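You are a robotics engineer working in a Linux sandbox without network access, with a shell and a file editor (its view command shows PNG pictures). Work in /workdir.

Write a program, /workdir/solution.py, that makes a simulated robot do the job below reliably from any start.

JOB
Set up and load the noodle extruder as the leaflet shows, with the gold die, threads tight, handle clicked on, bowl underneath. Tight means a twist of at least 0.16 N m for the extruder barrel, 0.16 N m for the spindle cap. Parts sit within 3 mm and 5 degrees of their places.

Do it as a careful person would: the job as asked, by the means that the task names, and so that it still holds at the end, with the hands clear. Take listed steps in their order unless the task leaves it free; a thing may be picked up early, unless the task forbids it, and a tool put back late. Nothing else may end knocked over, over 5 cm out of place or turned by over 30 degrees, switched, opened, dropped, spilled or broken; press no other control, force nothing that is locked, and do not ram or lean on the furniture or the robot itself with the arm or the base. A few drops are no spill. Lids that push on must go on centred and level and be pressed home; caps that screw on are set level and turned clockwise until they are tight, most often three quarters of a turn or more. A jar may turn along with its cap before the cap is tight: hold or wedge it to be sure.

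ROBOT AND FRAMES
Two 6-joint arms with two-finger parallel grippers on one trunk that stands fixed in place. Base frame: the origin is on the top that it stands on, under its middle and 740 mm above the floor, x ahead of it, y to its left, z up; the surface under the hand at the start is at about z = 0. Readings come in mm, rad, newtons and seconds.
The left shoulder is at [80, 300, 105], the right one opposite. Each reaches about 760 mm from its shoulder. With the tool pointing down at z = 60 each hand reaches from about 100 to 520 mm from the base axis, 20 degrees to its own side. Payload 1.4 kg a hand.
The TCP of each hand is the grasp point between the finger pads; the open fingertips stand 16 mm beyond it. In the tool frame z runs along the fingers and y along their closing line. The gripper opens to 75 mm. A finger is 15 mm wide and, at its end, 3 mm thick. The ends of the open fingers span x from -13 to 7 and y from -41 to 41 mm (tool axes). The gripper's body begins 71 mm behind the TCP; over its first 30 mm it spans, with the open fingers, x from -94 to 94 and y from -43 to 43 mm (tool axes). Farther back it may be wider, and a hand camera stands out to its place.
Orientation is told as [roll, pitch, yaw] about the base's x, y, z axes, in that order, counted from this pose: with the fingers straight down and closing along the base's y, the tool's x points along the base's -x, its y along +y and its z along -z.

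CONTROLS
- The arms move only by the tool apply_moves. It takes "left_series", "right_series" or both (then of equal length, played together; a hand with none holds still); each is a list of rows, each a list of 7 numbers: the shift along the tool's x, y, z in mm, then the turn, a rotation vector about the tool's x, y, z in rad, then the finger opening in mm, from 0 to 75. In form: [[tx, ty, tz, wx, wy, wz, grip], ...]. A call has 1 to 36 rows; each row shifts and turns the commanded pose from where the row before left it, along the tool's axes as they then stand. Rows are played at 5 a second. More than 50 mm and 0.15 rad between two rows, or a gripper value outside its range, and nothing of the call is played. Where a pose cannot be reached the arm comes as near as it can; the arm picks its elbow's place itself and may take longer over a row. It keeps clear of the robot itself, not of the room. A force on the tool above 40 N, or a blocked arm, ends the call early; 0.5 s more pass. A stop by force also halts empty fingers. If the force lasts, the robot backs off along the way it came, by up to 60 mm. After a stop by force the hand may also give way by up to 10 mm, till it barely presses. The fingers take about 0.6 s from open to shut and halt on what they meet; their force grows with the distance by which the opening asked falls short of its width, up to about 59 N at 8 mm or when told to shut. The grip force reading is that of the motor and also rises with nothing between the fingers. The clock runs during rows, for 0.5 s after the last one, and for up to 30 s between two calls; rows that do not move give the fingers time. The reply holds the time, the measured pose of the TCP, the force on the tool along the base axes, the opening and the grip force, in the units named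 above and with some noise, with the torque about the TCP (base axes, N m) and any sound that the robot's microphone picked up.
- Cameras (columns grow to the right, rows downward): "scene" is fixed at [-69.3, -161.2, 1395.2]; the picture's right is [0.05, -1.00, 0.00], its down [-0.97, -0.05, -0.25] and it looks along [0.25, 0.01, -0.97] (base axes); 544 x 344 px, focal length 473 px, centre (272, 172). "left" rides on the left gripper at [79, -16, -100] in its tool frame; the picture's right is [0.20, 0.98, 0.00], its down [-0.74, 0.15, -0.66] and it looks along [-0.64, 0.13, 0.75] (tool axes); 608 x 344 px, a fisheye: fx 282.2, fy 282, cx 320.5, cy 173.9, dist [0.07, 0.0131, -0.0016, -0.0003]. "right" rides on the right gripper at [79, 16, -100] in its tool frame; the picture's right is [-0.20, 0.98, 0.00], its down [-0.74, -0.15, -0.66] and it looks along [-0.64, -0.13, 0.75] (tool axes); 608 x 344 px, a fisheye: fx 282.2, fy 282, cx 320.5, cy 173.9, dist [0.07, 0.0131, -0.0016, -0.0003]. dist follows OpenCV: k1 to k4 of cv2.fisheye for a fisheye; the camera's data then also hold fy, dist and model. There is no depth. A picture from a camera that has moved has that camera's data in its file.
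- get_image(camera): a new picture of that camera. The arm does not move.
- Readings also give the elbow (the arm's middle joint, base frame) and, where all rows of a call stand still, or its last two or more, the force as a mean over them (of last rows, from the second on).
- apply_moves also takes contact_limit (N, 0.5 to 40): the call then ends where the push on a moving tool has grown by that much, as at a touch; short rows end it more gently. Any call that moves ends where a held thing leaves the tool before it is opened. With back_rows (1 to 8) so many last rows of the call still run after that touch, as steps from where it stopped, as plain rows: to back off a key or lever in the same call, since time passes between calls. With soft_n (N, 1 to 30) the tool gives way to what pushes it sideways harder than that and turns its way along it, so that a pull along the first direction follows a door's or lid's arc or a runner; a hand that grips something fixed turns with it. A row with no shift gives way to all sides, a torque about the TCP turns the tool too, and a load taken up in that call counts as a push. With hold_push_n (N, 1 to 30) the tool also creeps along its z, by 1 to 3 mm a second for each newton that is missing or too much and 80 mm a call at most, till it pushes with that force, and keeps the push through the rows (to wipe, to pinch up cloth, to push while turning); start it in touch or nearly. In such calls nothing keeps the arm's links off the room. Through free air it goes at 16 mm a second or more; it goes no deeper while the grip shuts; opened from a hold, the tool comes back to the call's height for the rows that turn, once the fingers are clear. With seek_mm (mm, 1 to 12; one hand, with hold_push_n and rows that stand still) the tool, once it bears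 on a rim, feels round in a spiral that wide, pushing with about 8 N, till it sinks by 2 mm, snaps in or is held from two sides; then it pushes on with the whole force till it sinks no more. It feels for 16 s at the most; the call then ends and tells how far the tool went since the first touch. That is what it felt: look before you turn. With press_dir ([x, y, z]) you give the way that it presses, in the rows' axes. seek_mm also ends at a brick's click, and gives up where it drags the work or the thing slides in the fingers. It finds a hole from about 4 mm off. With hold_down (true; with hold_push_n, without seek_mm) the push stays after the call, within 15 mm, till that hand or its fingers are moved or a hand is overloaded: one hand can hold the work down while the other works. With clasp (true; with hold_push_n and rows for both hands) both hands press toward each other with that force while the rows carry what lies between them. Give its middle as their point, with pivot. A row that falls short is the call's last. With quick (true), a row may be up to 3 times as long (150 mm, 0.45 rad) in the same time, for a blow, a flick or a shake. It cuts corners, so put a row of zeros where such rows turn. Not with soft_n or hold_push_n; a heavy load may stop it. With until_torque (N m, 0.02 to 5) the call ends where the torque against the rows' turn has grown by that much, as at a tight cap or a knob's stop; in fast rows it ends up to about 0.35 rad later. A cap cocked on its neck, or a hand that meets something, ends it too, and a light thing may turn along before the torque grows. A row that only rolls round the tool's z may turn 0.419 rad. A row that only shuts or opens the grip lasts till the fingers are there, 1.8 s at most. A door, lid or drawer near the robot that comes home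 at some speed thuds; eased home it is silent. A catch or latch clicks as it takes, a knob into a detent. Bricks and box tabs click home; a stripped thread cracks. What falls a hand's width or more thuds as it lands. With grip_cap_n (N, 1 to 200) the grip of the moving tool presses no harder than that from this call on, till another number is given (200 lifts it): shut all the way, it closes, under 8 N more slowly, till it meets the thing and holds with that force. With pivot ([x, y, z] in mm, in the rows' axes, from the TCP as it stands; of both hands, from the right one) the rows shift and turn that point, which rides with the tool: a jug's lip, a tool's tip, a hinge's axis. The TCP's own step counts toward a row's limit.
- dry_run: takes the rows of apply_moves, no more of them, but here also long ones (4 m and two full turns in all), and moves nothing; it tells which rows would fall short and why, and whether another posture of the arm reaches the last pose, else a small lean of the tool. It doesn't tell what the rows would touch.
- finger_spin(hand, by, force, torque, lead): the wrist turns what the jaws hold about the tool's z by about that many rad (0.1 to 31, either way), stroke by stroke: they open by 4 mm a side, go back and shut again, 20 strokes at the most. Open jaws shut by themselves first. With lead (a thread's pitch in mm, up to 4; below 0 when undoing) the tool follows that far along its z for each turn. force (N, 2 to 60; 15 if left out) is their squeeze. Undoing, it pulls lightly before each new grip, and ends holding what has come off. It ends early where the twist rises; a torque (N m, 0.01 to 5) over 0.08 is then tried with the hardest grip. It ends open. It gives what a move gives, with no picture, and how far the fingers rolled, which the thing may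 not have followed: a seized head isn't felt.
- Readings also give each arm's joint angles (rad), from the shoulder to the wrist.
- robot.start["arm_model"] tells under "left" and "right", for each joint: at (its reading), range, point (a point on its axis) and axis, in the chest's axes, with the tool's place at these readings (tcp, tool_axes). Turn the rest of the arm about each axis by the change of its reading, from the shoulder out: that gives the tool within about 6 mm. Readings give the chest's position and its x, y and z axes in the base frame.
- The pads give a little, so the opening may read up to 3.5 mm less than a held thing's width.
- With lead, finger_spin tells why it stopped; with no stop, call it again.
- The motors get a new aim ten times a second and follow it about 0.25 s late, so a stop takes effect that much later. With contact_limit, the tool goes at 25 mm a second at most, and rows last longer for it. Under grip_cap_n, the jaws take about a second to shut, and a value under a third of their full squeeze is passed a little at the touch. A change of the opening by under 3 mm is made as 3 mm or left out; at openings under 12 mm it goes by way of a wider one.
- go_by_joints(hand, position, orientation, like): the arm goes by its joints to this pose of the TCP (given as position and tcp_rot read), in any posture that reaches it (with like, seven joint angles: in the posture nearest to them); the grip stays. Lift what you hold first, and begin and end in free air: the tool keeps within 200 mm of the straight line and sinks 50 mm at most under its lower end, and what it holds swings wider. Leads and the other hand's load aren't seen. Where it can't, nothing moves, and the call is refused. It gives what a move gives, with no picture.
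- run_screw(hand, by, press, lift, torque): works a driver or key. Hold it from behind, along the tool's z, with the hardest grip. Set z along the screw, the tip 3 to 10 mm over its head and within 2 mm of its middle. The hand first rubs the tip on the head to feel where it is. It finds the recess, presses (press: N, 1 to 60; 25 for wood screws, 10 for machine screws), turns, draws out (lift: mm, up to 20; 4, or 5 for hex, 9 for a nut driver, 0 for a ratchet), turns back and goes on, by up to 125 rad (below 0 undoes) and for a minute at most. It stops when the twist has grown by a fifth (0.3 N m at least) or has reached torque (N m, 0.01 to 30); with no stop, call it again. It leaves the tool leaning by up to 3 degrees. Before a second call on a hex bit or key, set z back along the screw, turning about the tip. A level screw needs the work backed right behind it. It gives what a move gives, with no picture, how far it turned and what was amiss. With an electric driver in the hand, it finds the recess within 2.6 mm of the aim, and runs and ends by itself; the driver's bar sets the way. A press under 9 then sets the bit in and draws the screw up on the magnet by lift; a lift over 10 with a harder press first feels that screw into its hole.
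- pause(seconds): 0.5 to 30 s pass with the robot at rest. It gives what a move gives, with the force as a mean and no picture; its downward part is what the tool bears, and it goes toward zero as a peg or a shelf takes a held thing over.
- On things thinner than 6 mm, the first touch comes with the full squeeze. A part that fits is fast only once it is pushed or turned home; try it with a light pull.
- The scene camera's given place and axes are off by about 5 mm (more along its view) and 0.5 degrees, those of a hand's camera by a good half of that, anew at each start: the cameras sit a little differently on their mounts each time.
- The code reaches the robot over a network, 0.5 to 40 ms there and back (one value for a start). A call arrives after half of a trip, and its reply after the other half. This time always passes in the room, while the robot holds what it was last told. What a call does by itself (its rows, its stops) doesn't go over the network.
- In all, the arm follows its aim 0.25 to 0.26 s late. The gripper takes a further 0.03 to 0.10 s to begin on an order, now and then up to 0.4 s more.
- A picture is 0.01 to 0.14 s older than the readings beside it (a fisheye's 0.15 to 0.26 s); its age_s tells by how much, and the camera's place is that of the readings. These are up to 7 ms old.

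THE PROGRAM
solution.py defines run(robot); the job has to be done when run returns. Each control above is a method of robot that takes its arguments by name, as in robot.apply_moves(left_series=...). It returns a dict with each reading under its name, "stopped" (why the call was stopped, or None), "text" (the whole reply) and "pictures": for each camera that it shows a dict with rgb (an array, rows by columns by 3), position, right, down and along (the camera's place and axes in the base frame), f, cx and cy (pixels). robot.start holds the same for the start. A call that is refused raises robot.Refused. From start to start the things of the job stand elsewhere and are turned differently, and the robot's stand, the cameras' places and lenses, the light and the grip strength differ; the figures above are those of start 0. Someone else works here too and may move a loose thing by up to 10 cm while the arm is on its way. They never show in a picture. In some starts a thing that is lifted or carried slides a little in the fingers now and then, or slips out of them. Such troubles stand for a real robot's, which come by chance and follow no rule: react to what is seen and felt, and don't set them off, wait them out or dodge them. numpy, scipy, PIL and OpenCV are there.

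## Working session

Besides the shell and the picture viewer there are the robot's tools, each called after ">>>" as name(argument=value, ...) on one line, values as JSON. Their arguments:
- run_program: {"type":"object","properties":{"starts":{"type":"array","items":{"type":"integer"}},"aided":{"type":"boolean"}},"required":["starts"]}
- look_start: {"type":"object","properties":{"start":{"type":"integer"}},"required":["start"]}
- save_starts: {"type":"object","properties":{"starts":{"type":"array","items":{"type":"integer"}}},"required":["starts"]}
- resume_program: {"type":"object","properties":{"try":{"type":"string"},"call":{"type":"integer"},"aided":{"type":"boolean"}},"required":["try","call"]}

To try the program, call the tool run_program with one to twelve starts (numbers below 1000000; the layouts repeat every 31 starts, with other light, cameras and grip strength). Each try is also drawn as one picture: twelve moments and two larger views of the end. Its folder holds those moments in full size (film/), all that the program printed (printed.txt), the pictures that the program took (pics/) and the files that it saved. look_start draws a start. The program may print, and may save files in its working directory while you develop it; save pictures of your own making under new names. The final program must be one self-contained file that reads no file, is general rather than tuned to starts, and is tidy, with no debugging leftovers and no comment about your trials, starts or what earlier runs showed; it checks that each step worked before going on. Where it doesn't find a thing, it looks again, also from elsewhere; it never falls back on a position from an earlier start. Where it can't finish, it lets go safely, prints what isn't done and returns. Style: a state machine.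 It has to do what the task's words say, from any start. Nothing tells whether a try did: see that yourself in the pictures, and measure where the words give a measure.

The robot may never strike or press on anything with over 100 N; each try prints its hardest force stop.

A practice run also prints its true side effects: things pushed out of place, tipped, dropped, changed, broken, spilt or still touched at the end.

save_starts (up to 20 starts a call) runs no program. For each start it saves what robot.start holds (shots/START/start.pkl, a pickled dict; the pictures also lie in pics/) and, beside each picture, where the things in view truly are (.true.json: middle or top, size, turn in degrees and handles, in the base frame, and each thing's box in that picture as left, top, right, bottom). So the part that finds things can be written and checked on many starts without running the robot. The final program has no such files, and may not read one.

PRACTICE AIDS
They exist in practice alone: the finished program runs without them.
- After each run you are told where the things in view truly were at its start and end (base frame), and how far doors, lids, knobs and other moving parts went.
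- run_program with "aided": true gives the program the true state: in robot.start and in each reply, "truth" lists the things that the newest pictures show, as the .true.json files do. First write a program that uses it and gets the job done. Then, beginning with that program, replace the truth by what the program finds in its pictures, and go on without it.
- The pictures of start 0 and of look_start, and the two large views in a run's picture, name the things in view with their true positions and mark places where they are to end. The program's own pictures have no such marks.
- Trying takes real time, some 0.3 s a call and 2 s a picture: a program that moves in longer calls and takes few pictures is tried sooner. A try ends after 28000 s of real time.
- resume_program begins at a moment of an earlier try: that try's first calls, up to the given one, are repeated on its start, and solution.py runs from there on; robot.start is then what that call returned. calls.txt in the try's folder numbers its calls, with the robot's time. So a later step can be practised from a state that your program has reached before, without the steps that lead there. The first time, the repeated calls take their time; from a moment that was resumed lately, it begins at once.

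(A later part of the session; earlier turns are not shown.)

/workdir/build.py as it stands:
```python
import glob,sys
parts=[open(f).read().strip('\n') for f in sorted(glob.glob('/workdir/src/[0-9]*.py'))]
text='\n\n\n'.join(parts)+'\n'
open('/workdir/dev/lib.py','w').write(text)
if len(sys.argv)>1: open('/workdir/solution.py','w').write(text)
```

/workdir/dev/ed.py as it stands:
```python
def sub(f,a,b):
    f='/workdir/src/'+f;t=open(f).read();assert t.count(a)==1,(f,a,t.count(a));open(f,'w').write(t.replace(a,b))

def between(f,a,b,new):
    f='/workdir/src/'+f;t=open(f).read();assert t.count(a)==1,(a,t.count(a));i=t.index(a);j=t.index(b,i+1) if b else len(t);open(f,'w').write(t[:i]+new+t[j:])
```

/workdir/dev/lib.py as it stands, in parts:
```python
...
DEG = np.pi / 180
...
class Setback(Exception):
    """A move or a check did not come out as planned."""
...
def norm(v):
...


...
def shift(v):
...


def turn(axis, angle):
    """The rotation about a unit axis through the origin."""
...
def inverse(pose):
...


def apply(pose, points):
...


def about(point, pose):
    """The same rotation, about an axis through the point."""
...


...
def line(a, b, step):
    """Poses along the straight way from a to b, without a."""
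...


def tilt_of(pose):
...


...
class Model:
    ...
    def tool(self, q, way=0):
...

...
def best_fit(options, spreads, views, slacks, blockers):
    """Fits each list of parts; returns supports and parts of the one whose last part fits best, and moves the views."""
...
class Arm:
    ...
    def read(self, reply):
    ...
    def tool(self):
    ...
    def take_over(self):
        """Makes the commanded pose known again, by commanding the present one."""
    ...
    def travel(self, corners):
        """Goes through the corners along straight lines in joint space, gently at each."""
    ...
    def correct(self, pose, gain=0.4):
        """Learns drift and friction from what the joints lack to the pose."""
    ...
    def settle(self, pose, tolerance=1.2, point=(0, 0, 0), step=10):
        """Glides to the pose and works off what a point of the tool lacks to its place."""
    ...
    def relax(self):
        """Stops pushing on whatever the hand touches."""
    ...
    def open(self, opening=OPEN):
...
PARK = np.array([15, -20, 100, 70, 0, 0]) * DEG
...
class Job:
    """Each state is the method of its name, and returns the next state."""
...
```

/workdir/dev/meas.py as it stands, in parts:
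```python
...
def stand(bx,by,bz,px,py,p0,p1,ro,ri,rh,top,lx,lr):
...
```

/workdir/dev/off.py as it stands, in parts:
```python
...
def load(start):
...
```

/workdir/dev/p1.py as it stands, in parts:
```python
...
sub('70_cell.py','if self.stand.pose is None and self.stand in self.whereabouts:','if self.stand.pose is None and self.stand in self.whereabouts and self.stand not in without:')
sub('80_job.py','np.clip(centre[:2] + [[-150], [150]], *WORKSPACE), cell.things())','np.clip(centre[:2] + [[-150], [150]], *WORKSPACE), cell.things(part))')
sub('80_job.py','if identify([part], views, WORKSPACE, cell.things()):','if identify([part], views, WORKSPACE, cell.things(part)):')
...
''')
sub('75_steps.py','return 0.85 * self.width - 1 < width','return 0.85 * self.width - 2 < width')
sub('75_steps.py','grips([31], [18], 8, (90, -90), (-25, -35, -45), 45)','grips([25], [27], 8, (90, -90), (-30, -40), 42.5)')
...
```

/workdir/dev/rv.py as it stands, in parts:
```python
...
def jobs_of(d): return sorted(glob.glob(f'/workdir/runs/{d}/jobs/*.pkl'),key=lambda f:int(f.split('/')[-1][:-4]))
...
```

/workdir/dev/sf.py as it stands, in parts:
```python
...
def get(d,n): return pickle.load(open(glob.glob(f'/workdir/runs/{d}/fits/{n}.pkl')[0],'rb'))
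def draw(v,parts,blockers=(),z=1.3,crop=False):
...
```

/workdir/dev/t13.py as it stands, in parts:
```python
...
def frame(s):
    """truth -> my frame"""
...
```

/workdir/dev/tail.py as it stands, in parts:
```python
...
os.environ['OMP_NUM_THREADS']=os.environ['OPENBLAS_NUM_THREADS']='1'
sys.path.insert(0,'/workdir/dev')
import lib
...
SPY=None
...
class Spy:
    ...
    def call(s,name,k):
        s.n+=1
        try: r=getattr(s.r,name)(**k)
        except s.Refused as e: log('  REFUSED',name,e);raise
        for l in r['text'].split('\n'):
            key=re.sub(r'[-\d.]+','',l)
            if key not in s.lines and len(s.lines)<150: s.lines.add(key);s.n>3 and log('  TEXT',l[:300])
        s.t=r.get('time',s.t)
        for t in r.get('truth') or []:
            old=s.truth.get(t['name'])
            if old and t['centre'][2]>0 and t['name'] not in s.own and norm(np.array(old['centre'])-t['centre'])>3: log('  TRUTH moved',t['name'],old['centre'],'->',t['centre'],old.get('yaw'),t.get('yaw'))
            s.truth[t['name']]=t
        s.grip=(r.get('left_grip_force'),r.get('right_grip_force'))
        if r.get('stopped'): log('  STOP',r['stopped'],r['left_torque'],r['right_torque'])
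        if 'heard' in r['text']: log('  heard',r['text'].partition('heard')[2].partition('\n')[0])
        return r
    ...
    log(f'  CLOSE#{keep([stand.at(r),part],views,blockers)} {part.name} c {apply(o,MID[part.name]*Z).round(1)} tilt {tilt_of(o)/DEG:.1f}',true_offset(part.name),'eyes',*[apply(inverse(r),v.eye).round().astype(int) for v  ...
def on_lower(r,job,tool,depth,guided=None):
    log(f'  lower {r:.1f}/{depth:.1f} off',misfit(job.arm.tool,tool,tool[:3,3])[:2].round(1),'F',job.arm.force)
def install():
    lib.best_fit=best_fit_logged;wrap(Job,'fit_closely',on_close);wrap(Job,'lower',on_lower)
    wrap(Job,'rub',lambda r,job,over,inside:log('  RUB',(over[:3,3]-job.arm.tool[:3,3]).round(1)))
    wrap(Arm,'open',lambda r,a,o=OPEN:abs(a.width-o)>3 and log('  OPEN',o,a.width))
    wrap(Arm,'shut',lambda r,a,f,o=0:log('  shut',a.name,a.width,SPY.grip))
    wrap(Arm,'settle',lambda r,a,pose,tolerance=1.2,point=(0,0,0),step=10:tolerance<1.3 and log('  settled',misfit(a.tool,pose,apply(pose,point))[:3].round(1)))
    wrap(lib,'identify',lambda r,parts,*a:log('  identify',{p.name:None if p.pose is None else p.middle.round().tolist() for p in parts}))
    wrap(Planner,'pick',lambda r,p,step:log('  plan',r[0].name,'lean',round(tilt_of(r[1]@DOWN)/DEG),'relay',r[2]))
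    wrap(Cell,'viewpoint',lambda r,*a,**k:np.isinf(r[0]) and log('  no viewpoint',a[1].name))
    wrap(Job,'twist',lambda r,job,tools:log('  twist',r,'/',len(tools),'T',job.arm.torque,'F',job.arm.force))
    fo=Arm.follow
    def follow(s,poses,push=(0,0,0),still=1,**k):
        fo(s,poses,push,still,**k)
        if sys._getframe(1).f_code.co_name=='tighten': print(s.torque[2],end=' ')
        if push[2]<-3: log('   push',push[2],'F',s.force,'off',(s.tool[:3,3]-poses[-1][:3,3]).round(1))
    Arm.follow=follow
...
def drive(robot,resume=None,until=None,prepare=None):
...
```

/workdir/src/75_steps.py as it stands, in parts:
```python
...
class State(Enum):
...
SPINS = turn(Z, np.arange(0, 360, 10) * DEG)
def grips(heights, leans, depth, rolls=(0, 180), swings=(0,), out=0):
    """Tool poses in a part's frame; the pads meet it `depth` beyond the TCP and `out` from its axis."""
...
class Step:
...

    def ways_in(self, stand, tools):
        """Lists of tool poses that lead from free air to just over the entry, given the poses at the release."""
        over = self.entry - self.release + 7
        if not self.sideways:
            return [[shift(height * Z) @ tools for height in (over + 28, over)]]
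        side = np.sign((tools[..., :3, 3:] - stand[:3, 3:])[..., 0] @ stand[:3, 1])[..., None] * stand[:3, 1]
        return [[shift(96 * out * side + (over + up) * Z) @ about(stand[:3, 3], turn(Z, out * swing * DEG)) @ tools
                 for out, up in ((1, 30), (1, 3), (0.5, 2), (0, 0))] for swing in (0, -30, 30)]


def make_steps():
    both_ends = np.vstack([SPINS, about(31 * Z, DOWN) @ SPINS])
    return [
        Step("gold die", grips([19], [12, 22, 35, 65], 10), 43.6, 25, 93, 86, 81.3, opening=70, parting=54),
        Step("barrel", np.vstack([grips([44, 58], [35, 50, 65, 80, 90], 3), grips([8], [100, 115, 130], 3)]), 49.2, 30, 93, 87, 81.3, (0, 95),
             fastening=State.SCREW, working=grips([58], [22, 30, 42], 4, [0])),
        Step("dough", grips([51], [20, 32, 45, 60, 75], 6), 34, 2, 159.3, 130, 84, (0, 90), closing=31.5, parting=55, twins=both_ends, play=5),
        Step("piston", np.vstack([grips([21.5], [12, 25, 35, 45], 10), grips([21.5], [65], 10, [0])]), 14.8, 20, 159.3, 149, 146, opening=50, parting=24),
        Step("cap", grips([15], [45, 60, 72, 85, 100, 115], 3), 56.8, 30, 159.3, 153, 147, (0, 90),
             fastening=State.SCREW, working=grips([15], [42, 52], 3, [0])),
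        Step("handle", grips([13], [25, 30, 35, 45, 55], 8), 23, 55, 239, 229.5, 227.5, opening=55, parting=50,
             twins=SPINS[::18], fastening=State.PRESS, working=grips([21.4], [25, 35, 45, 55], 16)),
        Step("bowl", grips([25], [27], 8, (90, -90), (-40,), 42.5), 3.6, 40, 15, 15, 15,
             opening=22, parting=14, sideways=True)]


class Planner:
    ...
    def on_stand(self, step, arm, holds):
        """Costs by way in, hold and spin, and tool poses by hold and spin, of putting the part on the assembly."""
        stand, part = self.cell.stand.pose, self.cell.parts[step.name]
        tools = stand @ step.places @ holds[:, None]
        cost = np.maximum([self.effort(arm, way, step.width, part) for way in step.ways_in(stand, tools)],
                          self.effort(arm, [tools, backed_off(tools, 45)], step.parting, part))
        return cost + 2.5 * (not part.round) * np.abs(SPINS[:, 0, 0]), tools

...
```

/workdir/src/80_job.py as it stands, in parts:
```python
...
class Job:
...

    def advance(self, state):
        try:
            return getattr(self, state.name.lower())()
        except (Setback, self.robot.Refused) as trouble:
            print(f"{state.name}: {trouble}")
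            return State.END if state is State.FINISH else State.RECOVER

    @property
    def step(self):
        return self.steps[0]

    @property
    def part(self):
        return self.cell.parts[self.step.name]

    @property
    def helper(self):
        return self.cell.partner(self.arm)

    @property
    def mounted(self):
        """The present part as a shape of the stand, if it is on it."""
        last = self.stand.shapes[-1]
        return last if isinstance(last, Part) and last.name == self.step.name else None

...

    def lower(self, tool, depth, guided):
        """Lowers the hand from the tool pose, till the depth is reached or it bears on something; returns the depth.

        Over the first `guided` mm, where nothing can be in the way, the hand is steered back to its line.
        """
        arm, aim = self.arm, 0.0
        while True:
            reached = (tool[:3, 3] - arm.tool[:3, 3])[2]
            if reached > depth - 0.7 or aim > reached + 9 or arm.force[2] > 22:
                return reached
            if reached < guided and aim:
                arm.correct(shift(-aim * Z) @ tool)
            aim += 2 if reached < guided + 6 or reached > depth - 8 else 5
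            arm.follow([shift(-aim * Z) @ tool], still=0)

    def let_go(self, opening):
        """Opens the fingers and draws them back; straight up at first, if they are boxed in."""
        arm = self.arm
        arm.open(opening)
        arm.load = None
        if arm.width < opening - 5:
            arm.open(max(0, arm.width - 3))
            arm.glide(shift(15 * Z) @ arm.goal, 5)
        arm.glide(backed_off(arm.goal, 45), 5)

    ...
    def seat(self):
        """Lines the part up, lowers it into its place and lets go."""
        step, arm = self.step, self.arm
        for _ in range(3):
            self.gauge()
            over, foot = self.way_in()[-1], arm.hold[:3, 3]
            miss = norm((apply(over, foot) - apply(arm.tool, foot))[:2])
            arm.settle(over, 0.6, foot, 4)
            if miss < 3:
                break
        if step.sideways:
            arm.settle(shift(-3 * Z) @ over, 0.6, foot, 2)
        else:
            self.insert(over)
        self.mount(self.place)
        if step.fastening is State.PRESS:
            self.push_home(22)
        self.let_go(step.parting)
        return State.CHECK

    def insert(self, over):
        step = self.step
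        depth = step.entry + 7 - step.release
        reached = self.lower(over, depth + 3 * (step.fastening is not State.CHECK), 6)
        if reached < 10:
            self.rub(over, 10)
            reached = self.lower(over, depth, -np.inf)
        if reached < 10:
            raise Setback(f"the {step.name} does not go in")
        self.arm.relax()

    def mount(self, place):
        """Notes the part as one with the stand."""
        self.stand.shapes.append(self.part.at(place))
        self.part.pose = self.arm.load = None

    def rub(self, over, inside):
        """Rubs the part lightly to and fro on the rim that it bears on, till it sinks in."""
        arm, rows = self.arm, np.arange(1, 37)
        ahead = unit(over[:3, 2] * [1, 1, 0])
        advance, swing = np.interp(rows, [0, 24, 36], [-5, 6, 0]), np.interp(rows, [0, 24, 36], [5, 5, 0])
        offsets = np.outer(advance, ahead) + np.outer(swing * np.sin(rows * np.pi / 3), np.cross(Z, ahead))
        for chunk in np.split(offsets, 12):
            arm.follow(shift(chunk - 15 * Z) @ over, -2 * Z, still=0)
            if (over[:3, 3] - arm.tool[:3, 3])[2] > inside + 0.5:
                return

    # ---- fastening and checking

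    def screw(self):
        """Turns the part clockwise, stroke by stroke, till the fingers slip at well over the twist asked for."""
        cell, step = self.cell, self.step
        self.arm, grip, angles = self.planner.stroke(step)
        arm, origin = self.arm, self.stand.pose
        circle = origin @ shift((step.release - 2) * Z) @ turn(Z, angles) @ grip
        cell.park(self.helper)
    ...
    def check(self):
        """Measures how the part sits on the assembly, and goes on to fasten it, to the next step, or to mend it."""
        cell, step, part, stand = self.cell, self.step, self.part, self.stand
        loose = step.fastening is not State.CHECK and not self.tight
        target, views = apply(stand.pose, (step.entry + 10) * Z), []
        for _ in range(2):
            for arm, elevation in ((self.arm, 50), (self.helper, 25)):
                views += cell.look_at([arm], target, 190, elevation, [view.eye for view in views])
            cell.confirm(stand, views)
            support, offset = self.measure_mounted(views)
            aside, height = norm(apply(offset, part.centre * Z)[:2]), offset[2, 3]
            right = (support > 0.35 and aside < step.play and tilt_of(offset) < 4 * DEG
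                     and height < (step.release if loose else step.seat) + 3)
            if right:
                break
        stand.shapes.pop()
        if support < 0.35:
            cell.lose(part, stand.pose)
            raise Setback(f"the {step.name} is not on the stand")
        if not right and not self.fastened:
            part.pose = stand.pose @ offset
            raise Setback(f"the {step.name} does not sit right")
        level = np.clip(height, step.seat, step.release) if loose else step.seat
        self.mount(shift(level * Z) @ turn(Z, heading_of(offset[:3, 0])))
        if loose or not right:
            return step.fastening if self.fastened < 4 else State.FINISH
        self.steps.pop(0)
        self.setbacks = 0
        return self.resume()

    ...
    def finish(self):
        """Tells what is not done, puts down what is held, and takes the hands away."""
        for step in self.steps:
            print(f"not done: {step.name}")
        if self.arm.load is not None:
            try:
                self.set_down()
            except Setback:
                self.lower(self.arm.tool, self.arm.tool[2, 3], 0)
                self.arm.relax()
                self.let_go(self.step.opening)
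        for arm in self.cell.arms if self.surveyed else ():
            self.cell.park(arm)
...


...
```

```bash
cd /workdir/dev; cat > /tmp/e4.py <<'E'
import sys;sys.path.insert(0,'/workdir/dev')
from ed import *
between('80_job.py','    def lower(self','    def let_go(','''    def sunk(self, tool):
        """How far the hand is below the tool pose."""
        return (tool[:3, 3] - self.arm.tool[:3, 3])[2]

    def lower(self, tool, depth, guided=0, inside=np.inf):
        """Lowers the hand from the tool pose, till the depth is reached or it bears on something; returns the depth.

        Over the first `guided` mm, where nothing can be in the way, the hand is steered back to its line.
        It pushes lightly until it is `inside` mm down, and more firmly from there.
        """
        arm, aim = self.arm, max(0, self.sunk(tool))
        while True:
            reached = self.sunk(tool)
            if reached > depth - 0.7 or aim > reached + (9 if reached > inside else 4.5) or arm.force[2] > 22:
                return reached
            if reached < guided and aim > 1:
                arm.correct(shift(-aim * Z) @ tool)
            aim += 4 if inside < reached < depth - 8 else 2
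            arm.follow([shift(-aim * Z) @ tool], still=0)

''')
between('80_job.py','    def insert(self','    def mount(','''    def insert(self, over):
        """Lowers the part into its place, and feels for the way in where it bears on a rim."""
        step, arm = self.step, self.arm
        depth = step.entry + 7 - step.release
        goal, enough = depth + 3 * (step.fastening is not State.CHECK), min(depth - 3, 13)
        if self.lower(over, goal, 5, 11) < enough:
            self.rub(over)
            found = shift((arm.tool - over)[:3, 3] * [1, 1, 0]) @ over
            if self.lower(found, goal, 0, 10) < enough:
                raise Setback(f"the {step.name} does not go in")
        arm.relax()

    def rub(self, over):
        """Leads the part round in a widening spiral, pressing lightly, till it sinks."""
        angles, start = np.arange(1, 109) * 30 * DEG, self.sunk(over)
        spiral = np.linspace(3.5, 7.5, len(angles))[:, None] * turn(Z, angles)[:, :3, 0]
        for arc in np.split(spiral, 36):
            self.arm.follow(shift(arc - start * Z) @ over, -2.8 * Z, still=0)
            if self.sunk(over) > start + 2.8:
                return

''')
between('80_job.py','    def rub(self, over, inside)','    # ---- fastening','')
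sub('80_job.py','self.lower(self.arm.tool, self.arm.tool[2, 3], 0)','self.lower(self.arm.tool, self.arm.tool[2, 3])')
sub('80_job.py','''            part.pose = stand.pose @ offset
            raise''','''            part.pose = stand.pose @ offset
            if step.sideways:
                step.opening = step.parting + 4
            raise''')
between('75_steps.py','    @property\n    def places','    def ways_in','''    @property
    def places(self):
        """The part's poses at the release, in the stand's frame.

        The bowl may lean on the edge of its foot, which keeps the hand away from the stand's plate.
        """
        leans = about(-24.5 * X, turn(Y, -np.array([0, 5, 9] if self.sideways else [0]) * DEG))
        return (shift(self.release * Z) @ SPINS @ leans[:, None]).reshape(-1, 4, 4)

''')
sub('75_steps.py','np.abs(SPINS[:, 0, 0]), tools','np.abs(step.places[:, 0, 0]), tools')
sub('75_steps.py','over = self.entry - self.release + 7','over = self.entry - self.release + (5 if self.sideways else 7)')
sub('75_steps.py','((1, 30), (1, 3), (0.5, 2), (0, 0))','((1, 30), (1, 3), (0.5, 1), (0, 0))')
sub('75_steps.py','opening=22, parting=14','opening=34, parting=14')
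sub('75_steps.py','''grips([25], [27], 8, (90, -90), (-40,), 42.5), 3.6,''','''grips([25], [25], 8, (90, -90), (-40,), 41.5), 4,''')
sub('80_job.py','arm.settle(shift(-3 * Z) @ over, 0.6, foot, 2)','arm.settle(shift(-3 * Z) @ over, 0.6, foot, 2)')
t=open('tail.py').read()
t=t.replace("def on_lower(r,job,tool,depth,guided=None)","def on_lower(r,job,tool,depth,*a)").replace("lambda r,job,over,inside:log","lambda r,job,over:log").replace("if push[2]<-3:","if push[2]<-3.5:")
t=t.replace("s.lines.add(key);s.n>3 and log","s.lines.add(key);not l.startswith(('left_','right_','chest','time','taken')) and 'joints allow' not in l and log")
open('tail.py','w').write(t)
E
python3 /tmp/e4.py; cd ..; python3 build.py; sed -n '/def carry/,/def way_in/p' src/80_job.py; cd dev; python3 t37.py bowl piston; grep -h "lower" ../runs/040*/out.txt | awk '{print $3}' | awk -F/ '{a[$2]=a[$2]" "$1}END{for(k in a)print k":"a[k]}'; grep -A14 "== PICK bowl" ../runs/040_start69/out.txt | cut -c1-140 | head -40
```

```text
    def carry(self):
        """Brings the part to just over its entry, while the other hand's camera watches."""
        cell, step, arm = self.cell, self.step, self.arm
        cost, tools = self.planner.on_stand(step, arm, inverse(arm.hold)[None])
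        self.way, _, index = np.unravel_index(cost.argmin(), cost.shape)
        there = self.under_the_plate()
        if there:
            index = norm(rotvec(inverse(arm.tool) @ tools[0])).argmin()
        elif cost.min() > 200:
            return State.SET_DOWN
        self.place = step.places[index]
        cell.confirm(self.stand, self.watch(), arm.carried)
        if not there:
            cell.go(arm, arm.model.joints(self.way_in()[0]))
            self.gauge()
            for pose in self.way_in():
                arm.settle(pose, 2, step=6)
        return State.SEAT

    def way_in(self):
piston lean 12 xup -0.21 58.8 40.3 24.1 17.3 6.1 at [ 7. 25. 16.] low 14.2 shut 1.3 [ 1. -9. 16.]
piston lean 12 xup 0.21 58.8 40.3 24.1 17.1 6.1 at [ -8. -25.  16.] low 14.0 shut 1.3 [-0.  9. 11.]
piston lean 25 xup -0.42 57.8 39.4 23.6 16.0 5.0 at [ 7. 25. 16.] low 13.1 shut 1.3 [ 3.  9. 16.]
piston lean 25 xup 0.42 57.6 39.3 23.6 15.6 4.8 at [-8. 25. 16.] low 12.7 shut 1.3 [-3. -9. 16.]
piston lean 35 xup -0.57 57.0 38.7 23.1 15.2 4.5 at [ 7. 25. 16.] low 12.6 shut 1.3 [ 1.  9. 12.]
piston lean 35 xup 0.57 56.8 38.5 23.1 14.7 4.2 at [-8. 25. 16.] low 12.0 shut 1.3 [-4.  9. 16.]
piston lean 45 xup -0.71 56.3 38.1 22.7 14.5 4.3 at [ 7. 25. 16.] low 12.3 shut 1.3 [ 6. -9. 16.]
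piston lean 45 xup 0.71 56.0 37.8 22.6 13.9 3.8 at [ -8. -25.  16.] low -6.1 shut 1.3 [-3. -9. 13.]
piston lean 65 xup -0.91 55.1 37.1 22.1 13.8 4.6 at [ 7. 25. 16.] low 12.6 shut 1.3 [-1. -9.  9.]
bowl lean 46 xup -0.58 40.4 23.7 14.5 13.5 9.7 at [ 7. 17. 16.] low 6.9 shut -0.1 [-1. -4.  7.]
bowl lean 46 xup -0.58 40.4 23.7 14.5 13.5 9.7 at [  7. -17.  16.] low 6.9 shut -0.1 [-1.  4.  8.]
25.0: 10.1 9.9 15.0 14.0 11.8 14.0 13.7 14.6 14.0 13.9
13.0: 12.6 13.4 12.3 6.2
16.0: 13.0 6.3 8.9 12.0 12.6 8.6 12.9 6.3 12.8
16.3: 12.9 14.2 12.9 15.9 13.9 13.3
14.0: 14.4 14.2 12.8 8.7 8.9 9.1 8.4 11.7 10.3 14.0 13.6 13.4
16.5: 7.5 7.2 18.0 17.6 7.2
19.5: 6.7 7.8 8.5 7.9 7.7 17.8 20.0 18.3 18.2
36.3: 37.7 38.4 36.5 37.2 39.3 36.1 36.4 38.8
17.3: 8.6 16.9 18.4 18.4 17.7 18.1 7.5 17.4
[838] == PICK bowl t=1684 real=2488 cpu=191
[838]   plan right lean 47 relay False
[844]   fit#145 n2 bowl 0.64 d[0.3 0.7 0.3] r0.8
[848]   fit#146 n2 bowl 0.51 d[-0.7  2.   0.9] r0.7
[850]   settled [-0.3 -0.5 -1. ]
[852]   shut right 5.5 (0.0, 36.7)
[855]   fit#147 n1 bowl 0.27 d[-1.7 -5.   0.6] r7.3
[855]   fit#148 n20 bowl 0.53 d[-2.2  5.6  5.1] r6.9
[855]   fit#149 n10 bowl 0.37 d[-6.3  3.7  4.4] r25.4
[855] == CARRY bowl t=1718 real=2520 cpu=193
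[855] == SET_DOWN bowl t=1718 real=2520 cpu=193
[871]   lower 14.0/25.0 off [ 7.2 13.1] F [ 1.8 -1.7  6.6]
[874] == PICK bowl t=1749 real=2563 cpu=194
[874]   plan right lean 47 relay False
[878]   fit#150 n2 bowl 0.28 d[ 1.6  1.5 -2.5] r0.7
PICK: the bowl is not where it was
[878] == RECOVER bowl t=1754 real=2567 cpu=195
[879] == FIND bowl t=1756 real=2568 cpu=195
[896]   identify {'bowl': [165.0, -31.0, 22.0]}
[896] == PICK bowl t=1811 real=2621 cpu=202
[896]   plan right lean 47 relay False
[902]   fit#151 n2 bowl 0.65 d[ 1.1 -2.4 -3.5] r1.8
[905]   fit#152 n2 bowl 0.50 d[-0.5  1.6  1.8] r0.4
[906]   settled [-0.5  0.1  0.1]
[908]   shut right 5.5 (0.1, 36.9)
[911]   fit#153 n1 bowl 0.37 d[-2.2  7.8  0.4] r6.4
[911]   fit#154 n20 bowl 0.64 d[ 1.  -8.8 15.1] r22.3
[911] == CARRY bowl t=1844 real=2656 cpu=205
[911] == SET_DOWN bowl t=1844 real=2657 cpu=205
[925]   lower 13.7/25.0 off [4.9 8. ] F [-0.6 -1.2  4.4]
[928] == PICK bowl t=1863 real=2683 cpu=205
[928]   plan right lean 47 relay False
[932]   fit#155 n2 bowl 0.52 d[ 0.9 -0.9 -6. ] r2.7
[935]   fit#156 n2 bowl 0.47 d[-1.8  3.3  1.2] r1.0
[936]   settled [-0.3  0.3 -0.2]
[938]   shut right 4.6 (0.1, 36.6)
[941]   fit#157 n1 bowl 0.57 d[-2.4 10.1 -2.2] r6.7
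[941]   fit#158 n20 bowl 0.63 d[ 3.4 -7.4  4.8] r14.4
[941] == CARRY bowl t=1879 real=2705 cpu=207
[941] == SET_DOWN bowl t=1879 real=2705 cpu=207
```

```bash
cd /workdir/dev; cat > t41.py <<'E'
from sf import *
from rv import *
nom=grips([23.5],[18],8,(90,-90),(-40,),40.8);ims=[]
for r in sys.argv[1:]:
    fs=jobs_of(r)
    for f in fs:
        job,state,n,truth=pickle.load(open(f,'rb'))
        if not(job.steps and job.steps[0].name=='bowl' and state is State.CARRY): continue
        ks=[int(l.split('#')[1].split()[0]) for l in open(f'/workdir/runs/{r}/out.txt') if l.startswith(f'[{n}]   fit#')]
        if not ks: continue
        P,V,B=get(r,ks[0]);v=V[0];p=P[0];T=inverse(job.arm.hold)
        N=nom[0] if T[2,1]>0 else nom[1]
        s,(h,)=best_fit([[p.at(v.tool@inverse(N))]],[(4,6)],[v],[0],B)
        def desc(pose):
            T=inverse(pose)@v.tool;return f'r{norm(T[:2,3]):.1f} z{T[2,3]:.1f} lean{np.arcsin(abs(T[2,1]))/DEG:.0f} xup{T[2,0]:.2f} tilt{tilt_of(pose)/DEG:.0f} c{apply(pose,18.5*Z).round()}'
        t=truth['blue noodle bowl'];print(r,n,'old',desc(v.tool@job.arm.hold),'| new %.2f'%s[0],desc(h.pose),'| true',t['tilt'],t['centre'])
        if r.endswith('69'): ims.append(np.hstack([draw(v,[x],B,1.3) for x in (p.at(v.tool@job.arm.hold),h)]))
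cv2.imwrite('/workdir/view/a.png',np.vstack(ims[:3]))
E
python3 t41.py 040_start{62,64,66,67,68,69}
```

```text
040_start62 906 old r42.1 z28.8 lean18 xup-0.59 tilt8 c[ 419. -493.   67.] | new 0.60 r41.9 z28.6 lean19 xup-0.59 tilt8 c[ 418. -493.   67.] | true 9 [414.0, -502.0, 70.0]
040_start64 732 old r43.4 z28.7 lean18 xup-0.62 tilt9 c[ 284. -407.   78.] | new 0.58 r42.5 z28.0 lean19 xup-0.60 tilt9 c[ 285. -406.   79.] | true 9 [290.0, -398.0, 79.0]
040_start66 846 old r41.5 z28.9 lean20 xup-0.59 tilt8 c[ 313. -432.   74.] | new 0.61 r41.4 z28.9 lean20 xup-0.59 tilt8 c[ 313. -432.   74.] | true 8 [293.0, -446.0, 78.0]
040_start67 765 old r44.5 z30.1 lean18 xup-0.61 tilt6 c[ 363. -250.   84.] | new 0.45 r44.1 z29.9 lean18 xup-0.61 tilt6 c[ 363. -251.   84.] | true 5 [385.0, -249.0, 81.0]
040_start68 686 old r43.7 z29.1 lean18 xup-0.63 tilt10 c[ 286. -338.   75.] | new 0.48 r42.7 z28.7 lean18 xup-0.62 tilt10 c[ 288. -339.   75.] | true 9 [298.0, -342.0, 78.0]Traceback (most recent call last):
  File "/workdir/dev/t41.py", line 18, in <module>
    cv2.imwrite('/workdir/view/a.png',np.vstack(ims[:3]))
                                      ~~~~~~~~~^^^^^^^^^
    return _nx.concatenate(arrs, 0, dtype=dtype, casting=casting)
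           ~~~~~~~~~~~~~~~^^^^^^^^^^^^^^^^^^^^^^^^^^^^^^^^^^^^^^^
ValueError: need at least one array to concatenate
```

View /workdir/view/a.png

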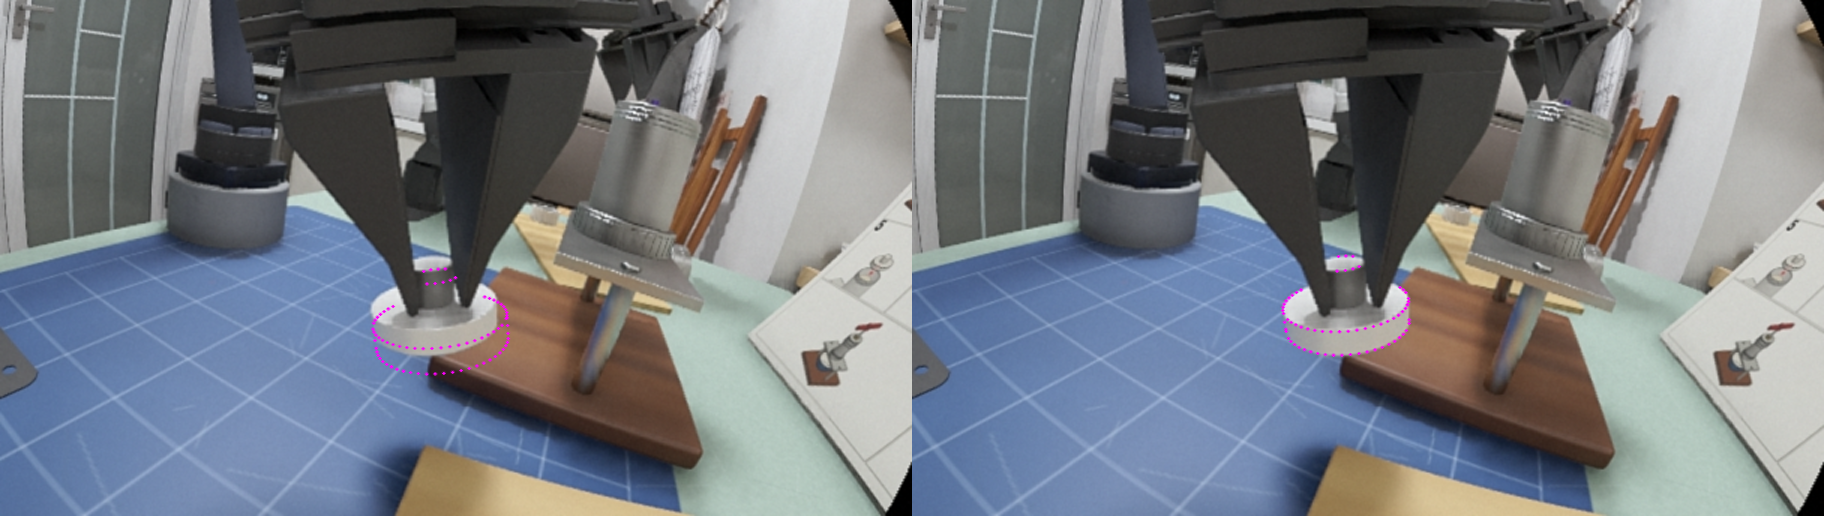

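```bash
cd /workdir/dev; sed -i 's/state is State.CARRY)/state in (State.CARRY,State.SET_DOWN))/' t41.py; python3 t41.py 040_start69
```

```text
040_start69 855 old r42.2 z29.2 lean19 xup-0.59 tilt7 c[ 324. -373.   76.] | new 0.59 r40.9 z28.6 lean19 xup-0.58 tilt6 c[ 325. -372.   77.] | true 8 [296.0, -393.0, 80.0]
040_start69 911 old r42.8 z29.9 lean18 xup-0.62 tilt8 c[169. -37.  69.] | new 0.58 r40.8 z29.0 lean18 xup-0.61 tilt7 c[167. -38.  69.] | true 8 [160.0, -41.0, 71.0]
040_start69 941 old r42.6 z29.9 lean20 xup-0.60 tilt5 c[165. -46.  67.] | new 0.58 r40.3 z29.4 lean19 xup-0.59 tilt6 c[164. -48.  68.] | true 6 [157.0, -51.0, 69.0]
040_start69 978 old r42.1 z31.1 lean19 xup-0.59 tilt5 c[162. -49.  60.] | new 0.39 r41.1 z32.1 lean18 xup-0.60 tilt7 c[160. -49.  60.] | true 7 [155.0, -52.0, 63.0]
040_start69 1011 old r41.8 z30.0 lean20 xup-0.58 tilt5 c[159. -52.  62.] | new 0.48 r41.4 z30.7 lean18 xup-0.59 tilt6 c[159. -51.  62.] | true 6 [152.0, -55.0, 64.0]
```

View /workdir/view/a.png

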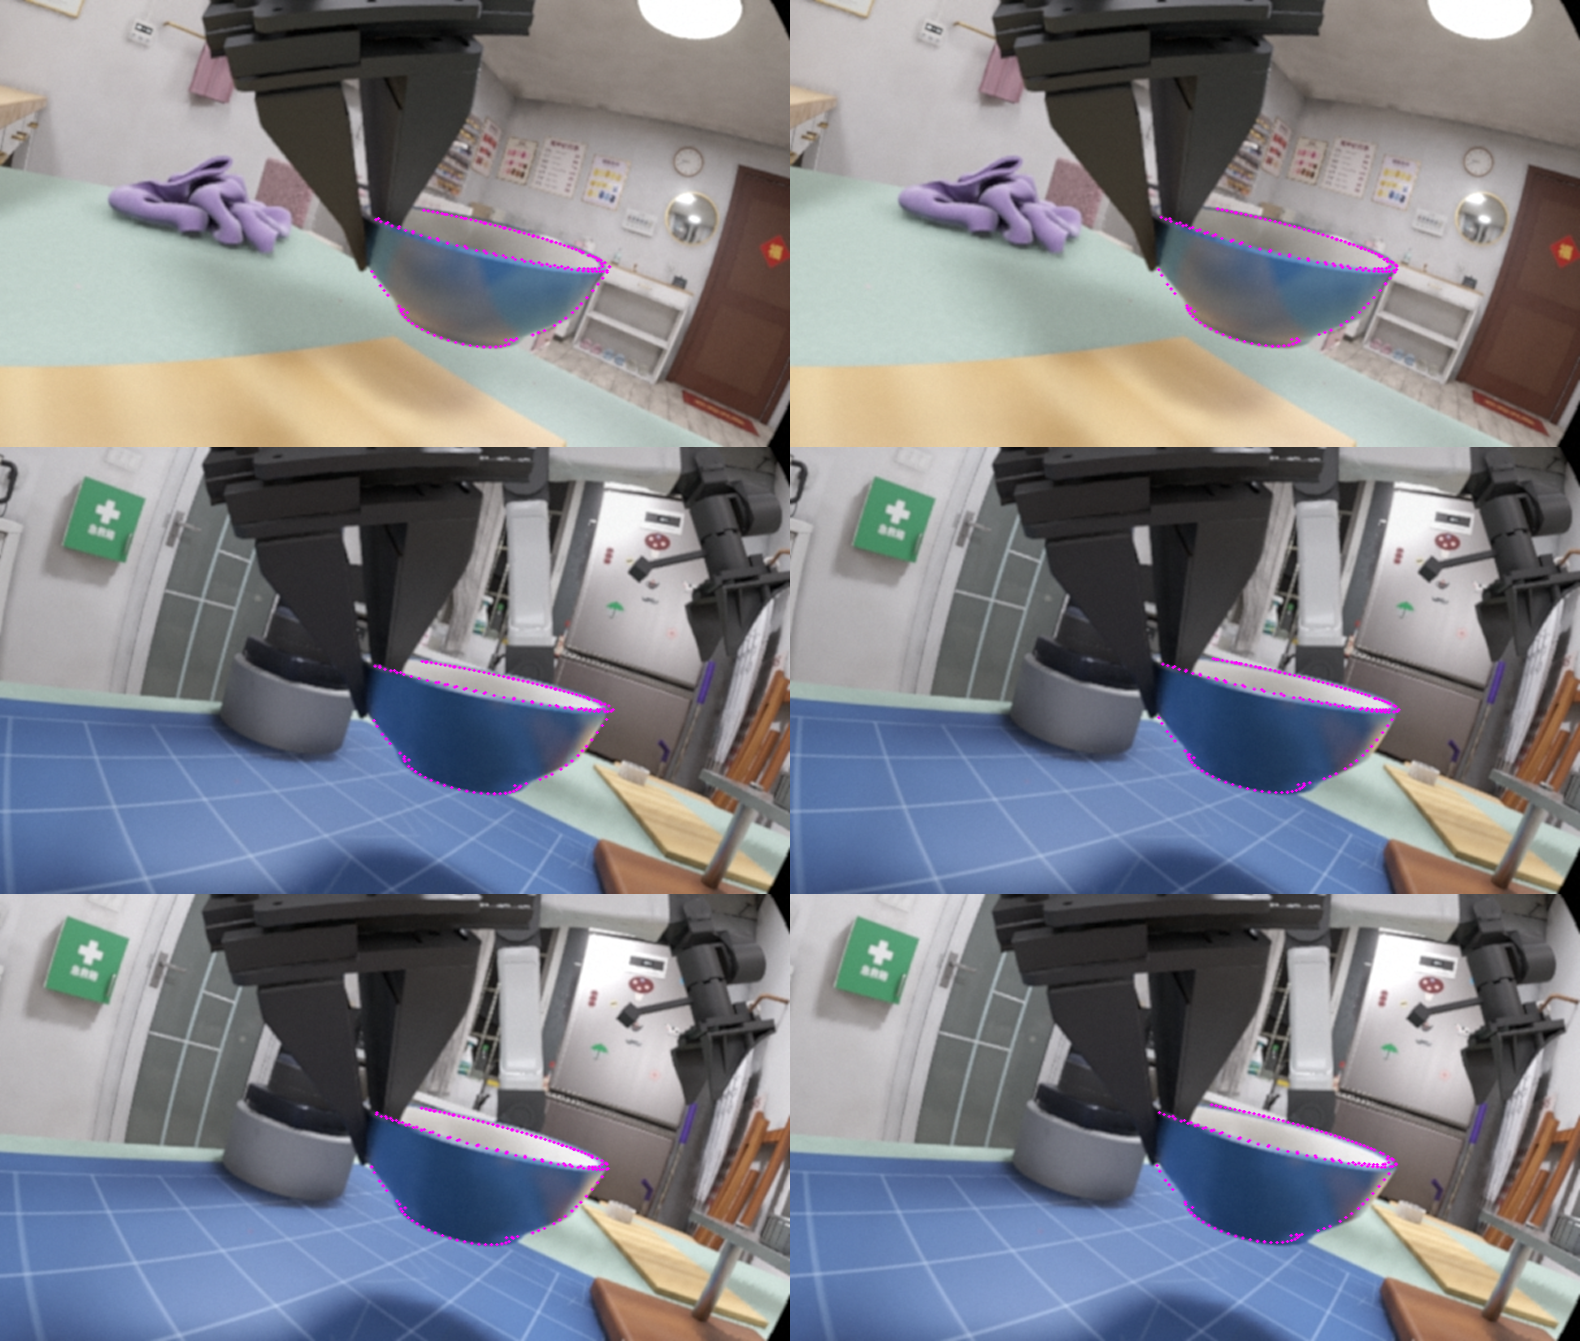

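```bash
cd /workdir/dev; python3 - <<'E'
from ed import *
sub('75_steps.py','grips([25], [25], 8, (90, -90), (-40,), 41.5)','grips([25], [27], 8, (90, -90), (-40,), 41)')
t=open('tail.py').read()
t+='''
def surveyed_job(robot):
    """the pickled job after the survey of an earlier run on this start"""
    for f in sorted(glob.glob('/workdir/runs/0[4-9]*/jobs/11[5-9].pkl'),reverse=True):
        d=f.split('/jobs')[0]
        a=cv2.imread(d+'/pics/000_left.png')
        if a is not None and np.abs(a[...,::-1].astype(float)-robot.start['pictures']['left']['rgb']).mean()<2: return f
def restart(job):
    for a in job.cell.arms:
        a.read(SPY.start);a.take_over();a.travel([PARK*a.mirror])
'''
open('tail.py','w').write(t)
E
cd ..; python3 build.py; ls runs/040_start69/pics | head -5; ls runs/040_start6*/jobs/11*; cat > solution.py <<'E'
import sys;sys.path.insert(0,'/workdir/dev')
from tail import *
import tail
def prep(job,state):
    restart(job);job.steps=job.steps[6:]
    f=Job.way_in;a=np.random.default_rng(int(job.stand.pose[0,3])).uniform(0,6.3)
    Job.way_in=lambda s:[shift(4.5*(s.step.opening>30)*np.array([np.cos(a),np.sin(a),0]))@p for p in f(s)]
def run(robot): drive(robot,surveyed_job(robot),lambda job,state:job.setbacks>4,prep)
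E
```

```text
000_left.json
000_left.png
000_right.json
000_right.png
000_scene.json
runs/040_start62/jobs/117.pkl
runs/040_start63/jobs/117.pkl
runs/040_start64/jobs/117.pkl
runs/040_start65/jobs/117.pkl
runs/040_start66/jobs/117.pkl
runs/040_start67/jobs/117.pkl
runs/040_start68/jobs/117.pkl
runs/040_start69/jobs/117.pkl
```

>>> run_program(starts=[62,66,67,69], aided=true)

```text
start 62: the program ran to its end; ended at 765 s after 332 calls; force stops 0; side effects: none; picture: runs/043_start62/film.png
truly, at the start (base frame, mm): noodle extruder stand middle [300.0, -34.0, 47.0], turned -91.0 degrees; round hole die middle [439.0, 204.0, 11.0], turned -8.0 degrees; buckwheat dough roll middle [247.0, -182.0, 39.0], turned -46.0 degrees; extruder piston middle [346.0, -182.0, 20.0], turned -38.0 degrees; blue noodle bowl middle [382.0, -480.0, 23.0], turned 95.0 degrees; extruder barrel middle [355.0, 121.0, 36.0], turned 123.0 degrees; spindle cap middle [241.0, 127.0, 24.0], turned 49.0 degrees; spindle handle middle [300.0, -351.0, 19.0], turned -90.0 degrees; extruder parts board middle [309.0, 247.0, 4.0], turned -95.0 degrees; slotted die middle [311.0, 376.0, 19.0], turned -95.0 degrees; dough board middle [300.0, -345.0, 4.0], turned -90.0 degrees; noodle extruder leaflet middle [593.0, -61.0, 133.0], turned -82.0 degrees; purple towel middle [641.0, -490.0, 23.0], its own corners [[645.0, -409.0, 3.0], [530.0, -507.0, 9.0], [741.0, -549.0, 3.0], [609.0, -416.0, 48.0]], 27% lying open
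truly, at the end (base frame, mm): noodle extruder stand middle [300.0, -34.0, 47.0], turned -91.0 degrees; round hole die middle [439.0, 204.0, 11.0], turned -8.0 degrees; buckwheat dough roll middle [247.0, -182.0, 39.0], turned -46.0 degrees; extruder piston middle [346.0, -182.0, 20.0], turned -38.0 degrees; blue noodle bowl middle [307.0, -36.0, 35.0], turned 113.0 degrees; extruder barrel middle [355.0, 121.0, 36.0], turned 123.0 degrees; spindle cap middle [241.0, 127.0, 24.0], turned 49.0 degrees; spindle handle middle [300.0, -351.0, 19.0], turned -90.0 degrees; noodle extruder leaflet middle [593.0, -61.0, 133.0], turned -82.0 degrees; dough board middle [300.0, -345.0, 4.0], turned -90.0 degrees; extruder parts board middle [309.0, 247.0, 4.0], turned -95.0 degrees; slotted die middle [311.0, 376.0, 19.0], turned -95.0 degrees
truly, parts that move: noodle press thickness dial turns from 0 (shut) to 100 (open) degrees: 0 at the start, 0 to 0 on the way, 0 at the end

start 66: the program ran to its end; ended at 298 s after 131 calls; force stops 0; side effects: none; picture: runs/043_start66/film.png
truly, at the start (base frame, mm): noodle extruder stand middle [256.0, -61.0, 47.0], turned -94.0 degrees; round hole die middle [378.0, 277.0, 19.0], turned 139.0 degrees; buckwheat dough roll middle [360.0, -256.0, 39.0], turned 158.0 degrees; extruder piston middle [285.0, -269.0, 20.0], turned 178.0 degrees; blue noodle bowl middle [295.0, -447.0, 26.0], turned -90.0 degrees; extruder barrel middle [445.0, 91.0, 28.0], turned -2.0 degrees; spindle cap middle [232.0, 59.0, 21.0], turned -84.0 degrees; spindle handle middle [300.0, -351.0, 19.0], turned -90.0 degrees; extruder parts board middle [314.0, 273.0, 4.0], turned -93.0 degrees; dough board middle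 [300.0, -345.0, 4.0], turned -90.0 degrees; slotted die middle [310.0, 402.0, 19.0], turned -93.0 degrees; noodle extruder leaflet middle [573.0, -67.0, 133.0], turned -90.0 degrees; purple towel middle [641.0, -490.0, 23.0], its own corners [[645.0, -409.0, 3.0], [530.0, -507.0, 9.0], [741.0, -549.0, 3.0], [609.0, -416.0, 48.0]], 27% lying open
truly, at the end (base frame, mm): noodle extruder stand middle [256.0, -61.0, 47.0], turned -94.0 degrees; buckwheat dough roll middle [360.0, -256.0, 39.0], turned 158.0 degrees; extruder piston middle [285.0, -269.0, 20.0], turned 178.0 degrees; blue noodle bowl middle [260.0, -62.0, 35.0], turned 17.0 degrees; extruder barrel middle [445.0, 91.0, 28.0], turned -2.0 degrees; spindle cap middle [232.0, 59.0, 21.0], turned -84.0 degrees; spindle handle middle [300.0, -351.0, 19.0], turned -90.0 degrees; slotted die middle [310.0, 402.0, 19.0], turned -93.0 degrees; dough board middle [300.0, -345.0, 4.0], turned -90.0 degrees; extruder parts board middle [314.0, 273.0, 4.0], turned -93.0 degrees; purple towel middle [641.0, -490.0, 23.0], its own corners [[645.0, -409.0, 3.0], [530.0, -507.0, 9.0], [741.0, -549.0, 3.0], [609.0, -416.0, 48.0]], 27% lying open; noodle extruder leaflet middle [573.0, -67.0, 133.0], turned -90.0 degrees

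start 67: the program ran to its end; ended at 345 s after 141 calls; force stops 0; side effects: none; picture: runs/043_start67/film.png
truly, at the start (base frame, mm): noodle extruder stand middle [262.0, 205.0, 47.0], turned -115.0 degrees; round hole die middle [403.0, 571.0, 16.0], turned -71.0 degrees; buckwheat dough roll middle [178.0, -42.0, 19.0], turned 90.0 degrees; extruder piston middle [342.0, 39.0, 20.0], turned 93.0 degrees; blue noodle bowl middle [382.0, -252.0, 23.0], turned -94.0 degrees; extruder barrel middle [142.0, 499.0, 28.0], turned -57.0 degrees; spindle cap middle [334.0, 411.0, 37.0], turned -48.0 degrees; spindle handle middle [300.0, -101.0, 19.0], turned -90.0 degrees; noodle extruder leaflet middle [584.0, 213.0, 133.0], turned -94.0 degrees; dough board middle [300.0, -95.0, 4.0], turned -90.0 degrees; extruder parts board middle [327.0, 530.0, 4.0], turned -81.0 degrees; purple towel middle [641.0, -240.0, 23.0], its own corners [[645.0, -159.0, 3.0], [530.0, -257.0, 9.0], [741.0, -299.0, 3.0], [609.0, -166.0, 48.0]], 27% lying open; tube lamp body middle [305.0, 205.0, -144.0], turned -90.0 degrees; lamp tube board middle [305.0, 510.0, -183.0], turned -90.0 degrees; slotted die middle [297.0, 654.0, 19.0], turned -81.0 degrees; lamp cover board middle [305.0, -100.0, -187.0], turned -90.0 degrees
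truly, at the end (base frame, mm): noodle extruder stand middle [262.0, 204.0, 47.0], turned -115.0 degrees; round hole die middle [403.0, 571.0, 16.0], turned -71.0 degrees; buckwheat dough roll middle [178.0, -42.0, 19.0], turned 90.0 degrees; extruder piston middle [342.0, 39.0, 20.0], turned 93.0 degrees; blue noodle bowl middle [268.0, 204.0, 35.0], turned 49.0 degrees; extruder barrel middle [142.0, 499.0, 28.0], turned -57.0 degrees; spindle cap middle [334.0, 411.0, 37.0], turned -48.0 degrees; spindle handle middle [300.0, -101.0, 19.0], turned -90.0 degrees; extruder parts board middle [327.0, 530.0, 4.0], turned -81.0 degrees; dough board middle [300.0, -95.0, 4.0], turned -90.0 degrees; noodle extruder leaflet middle [584.0, 213.0, 133.0], turned -94.0 degrees; slotted die middle [297.0, 654.0, 19.0], turned -81.0 degrees; tube lamp body middle [305.0, 205.0, -144.0], turned -90.0 degrees; purple towel middle [641.0, -240.0, 23.0], its own corners [[645.0, -159.0, 3.0], [530.0, -257.0, 9.0], [741.0, -299.0, 3.0], [609.0, -166.0, 48.0]], 27% lying open; lamp tube board middle [305.0, 510.0, -183.0], turned -90.0 degrees

start 69: the program ran to its end; ended at 1355 s after 535 calls; force stops 0; side effects: none; picture: runs/043_start69/film.png
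truly, at the start (base frame, mm): noodle extruder stand middle [319.0, 9.0, 47.0], turned -75.0 degrees; round hole die middle [360.0, 202.0, 19.0], turned 135.0 degrees; buckwheat dough roll middle [311.0, -132.0, 39.0], turned 89.0 degrees; extruder piston middle [338.0, -215.0, 20.0], turned -93.0 degrees; blue noodle bowl middle [295.0, -397.0, 26.0], turned -90.0 degrees; extruder barrel middle [180.0, 331.0, 28.0], turned -89.0 degrees; spindle cap middle [447.0, 361.0, 21.0], turned -15.0 degrees; spindle handle middle [300.0, -301.0, 19.0], turned -90.0 degrees; extruder parts board middle [303.0, 330.0, 4.0], turned -73.0 degrees; dough board middle [300.0, -295.0, 4.0], turned -90.0 degrees; slotted die middle [255.0, 449.0, 19.0], turned -73.0 degrees; purple towel middle [641.0, -440.0, 23.0], its own corners [[645.0, -359.0, 3.0], [530.0, -457.0, 9.0], [741.0, -499.0, 3.0], [609.0, -366.0, 48.0]], 27% lying open; noodle extruder leaflet middle [559.0, 35.0, 133.0], turned -97.0 degrees
truly, at the end (base frame, mm): noodle extruder stand middle [319.0, 9.0, 47.0], turned -75.0 degrees; round hole die middle [360.0, 202.0, 19.0], turned 135.0 degrees; buckwheat dough roll middle [311.0, -132.0, 39.0], turned 89.0 degrees; extruder piston middle [338.0, -215.0, 20.0], turned -93.0 degrees; blue noodle bowl middle [303.0, 18.0, 35.0], turned 40.0 degrees; extruder barrel middle [180.0, 331.0, 28.0], turned -89.0 degrees; spindle cap middle [447.0, 361.0, 21.0], turned -15.0 degrees; spindle handle middle [300.0, -301.0, 19.0], turned -90.0 degrees; extruder parts board middle [303.0, 330.0, 4.0], turned -73.0 degrees; slotted die middle [255.0, 449.0, 19.0], turned -73.0 degrees; dough board middle [300.0, -295.0, 4.0], turned -90.0 degrees; purple towel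 middle [641.0, -440.0, 23.0], its own corners [[645.0, -359.0, 3.0], [530.0, -457.0, 9.0], [741.0, -499.0, 3.0], [609.0, -366.0, 48.0]], 27% lying open; noodle extruder leaflet middle [559.0, 35.0, 133.0], turned -97.0 degrees
```

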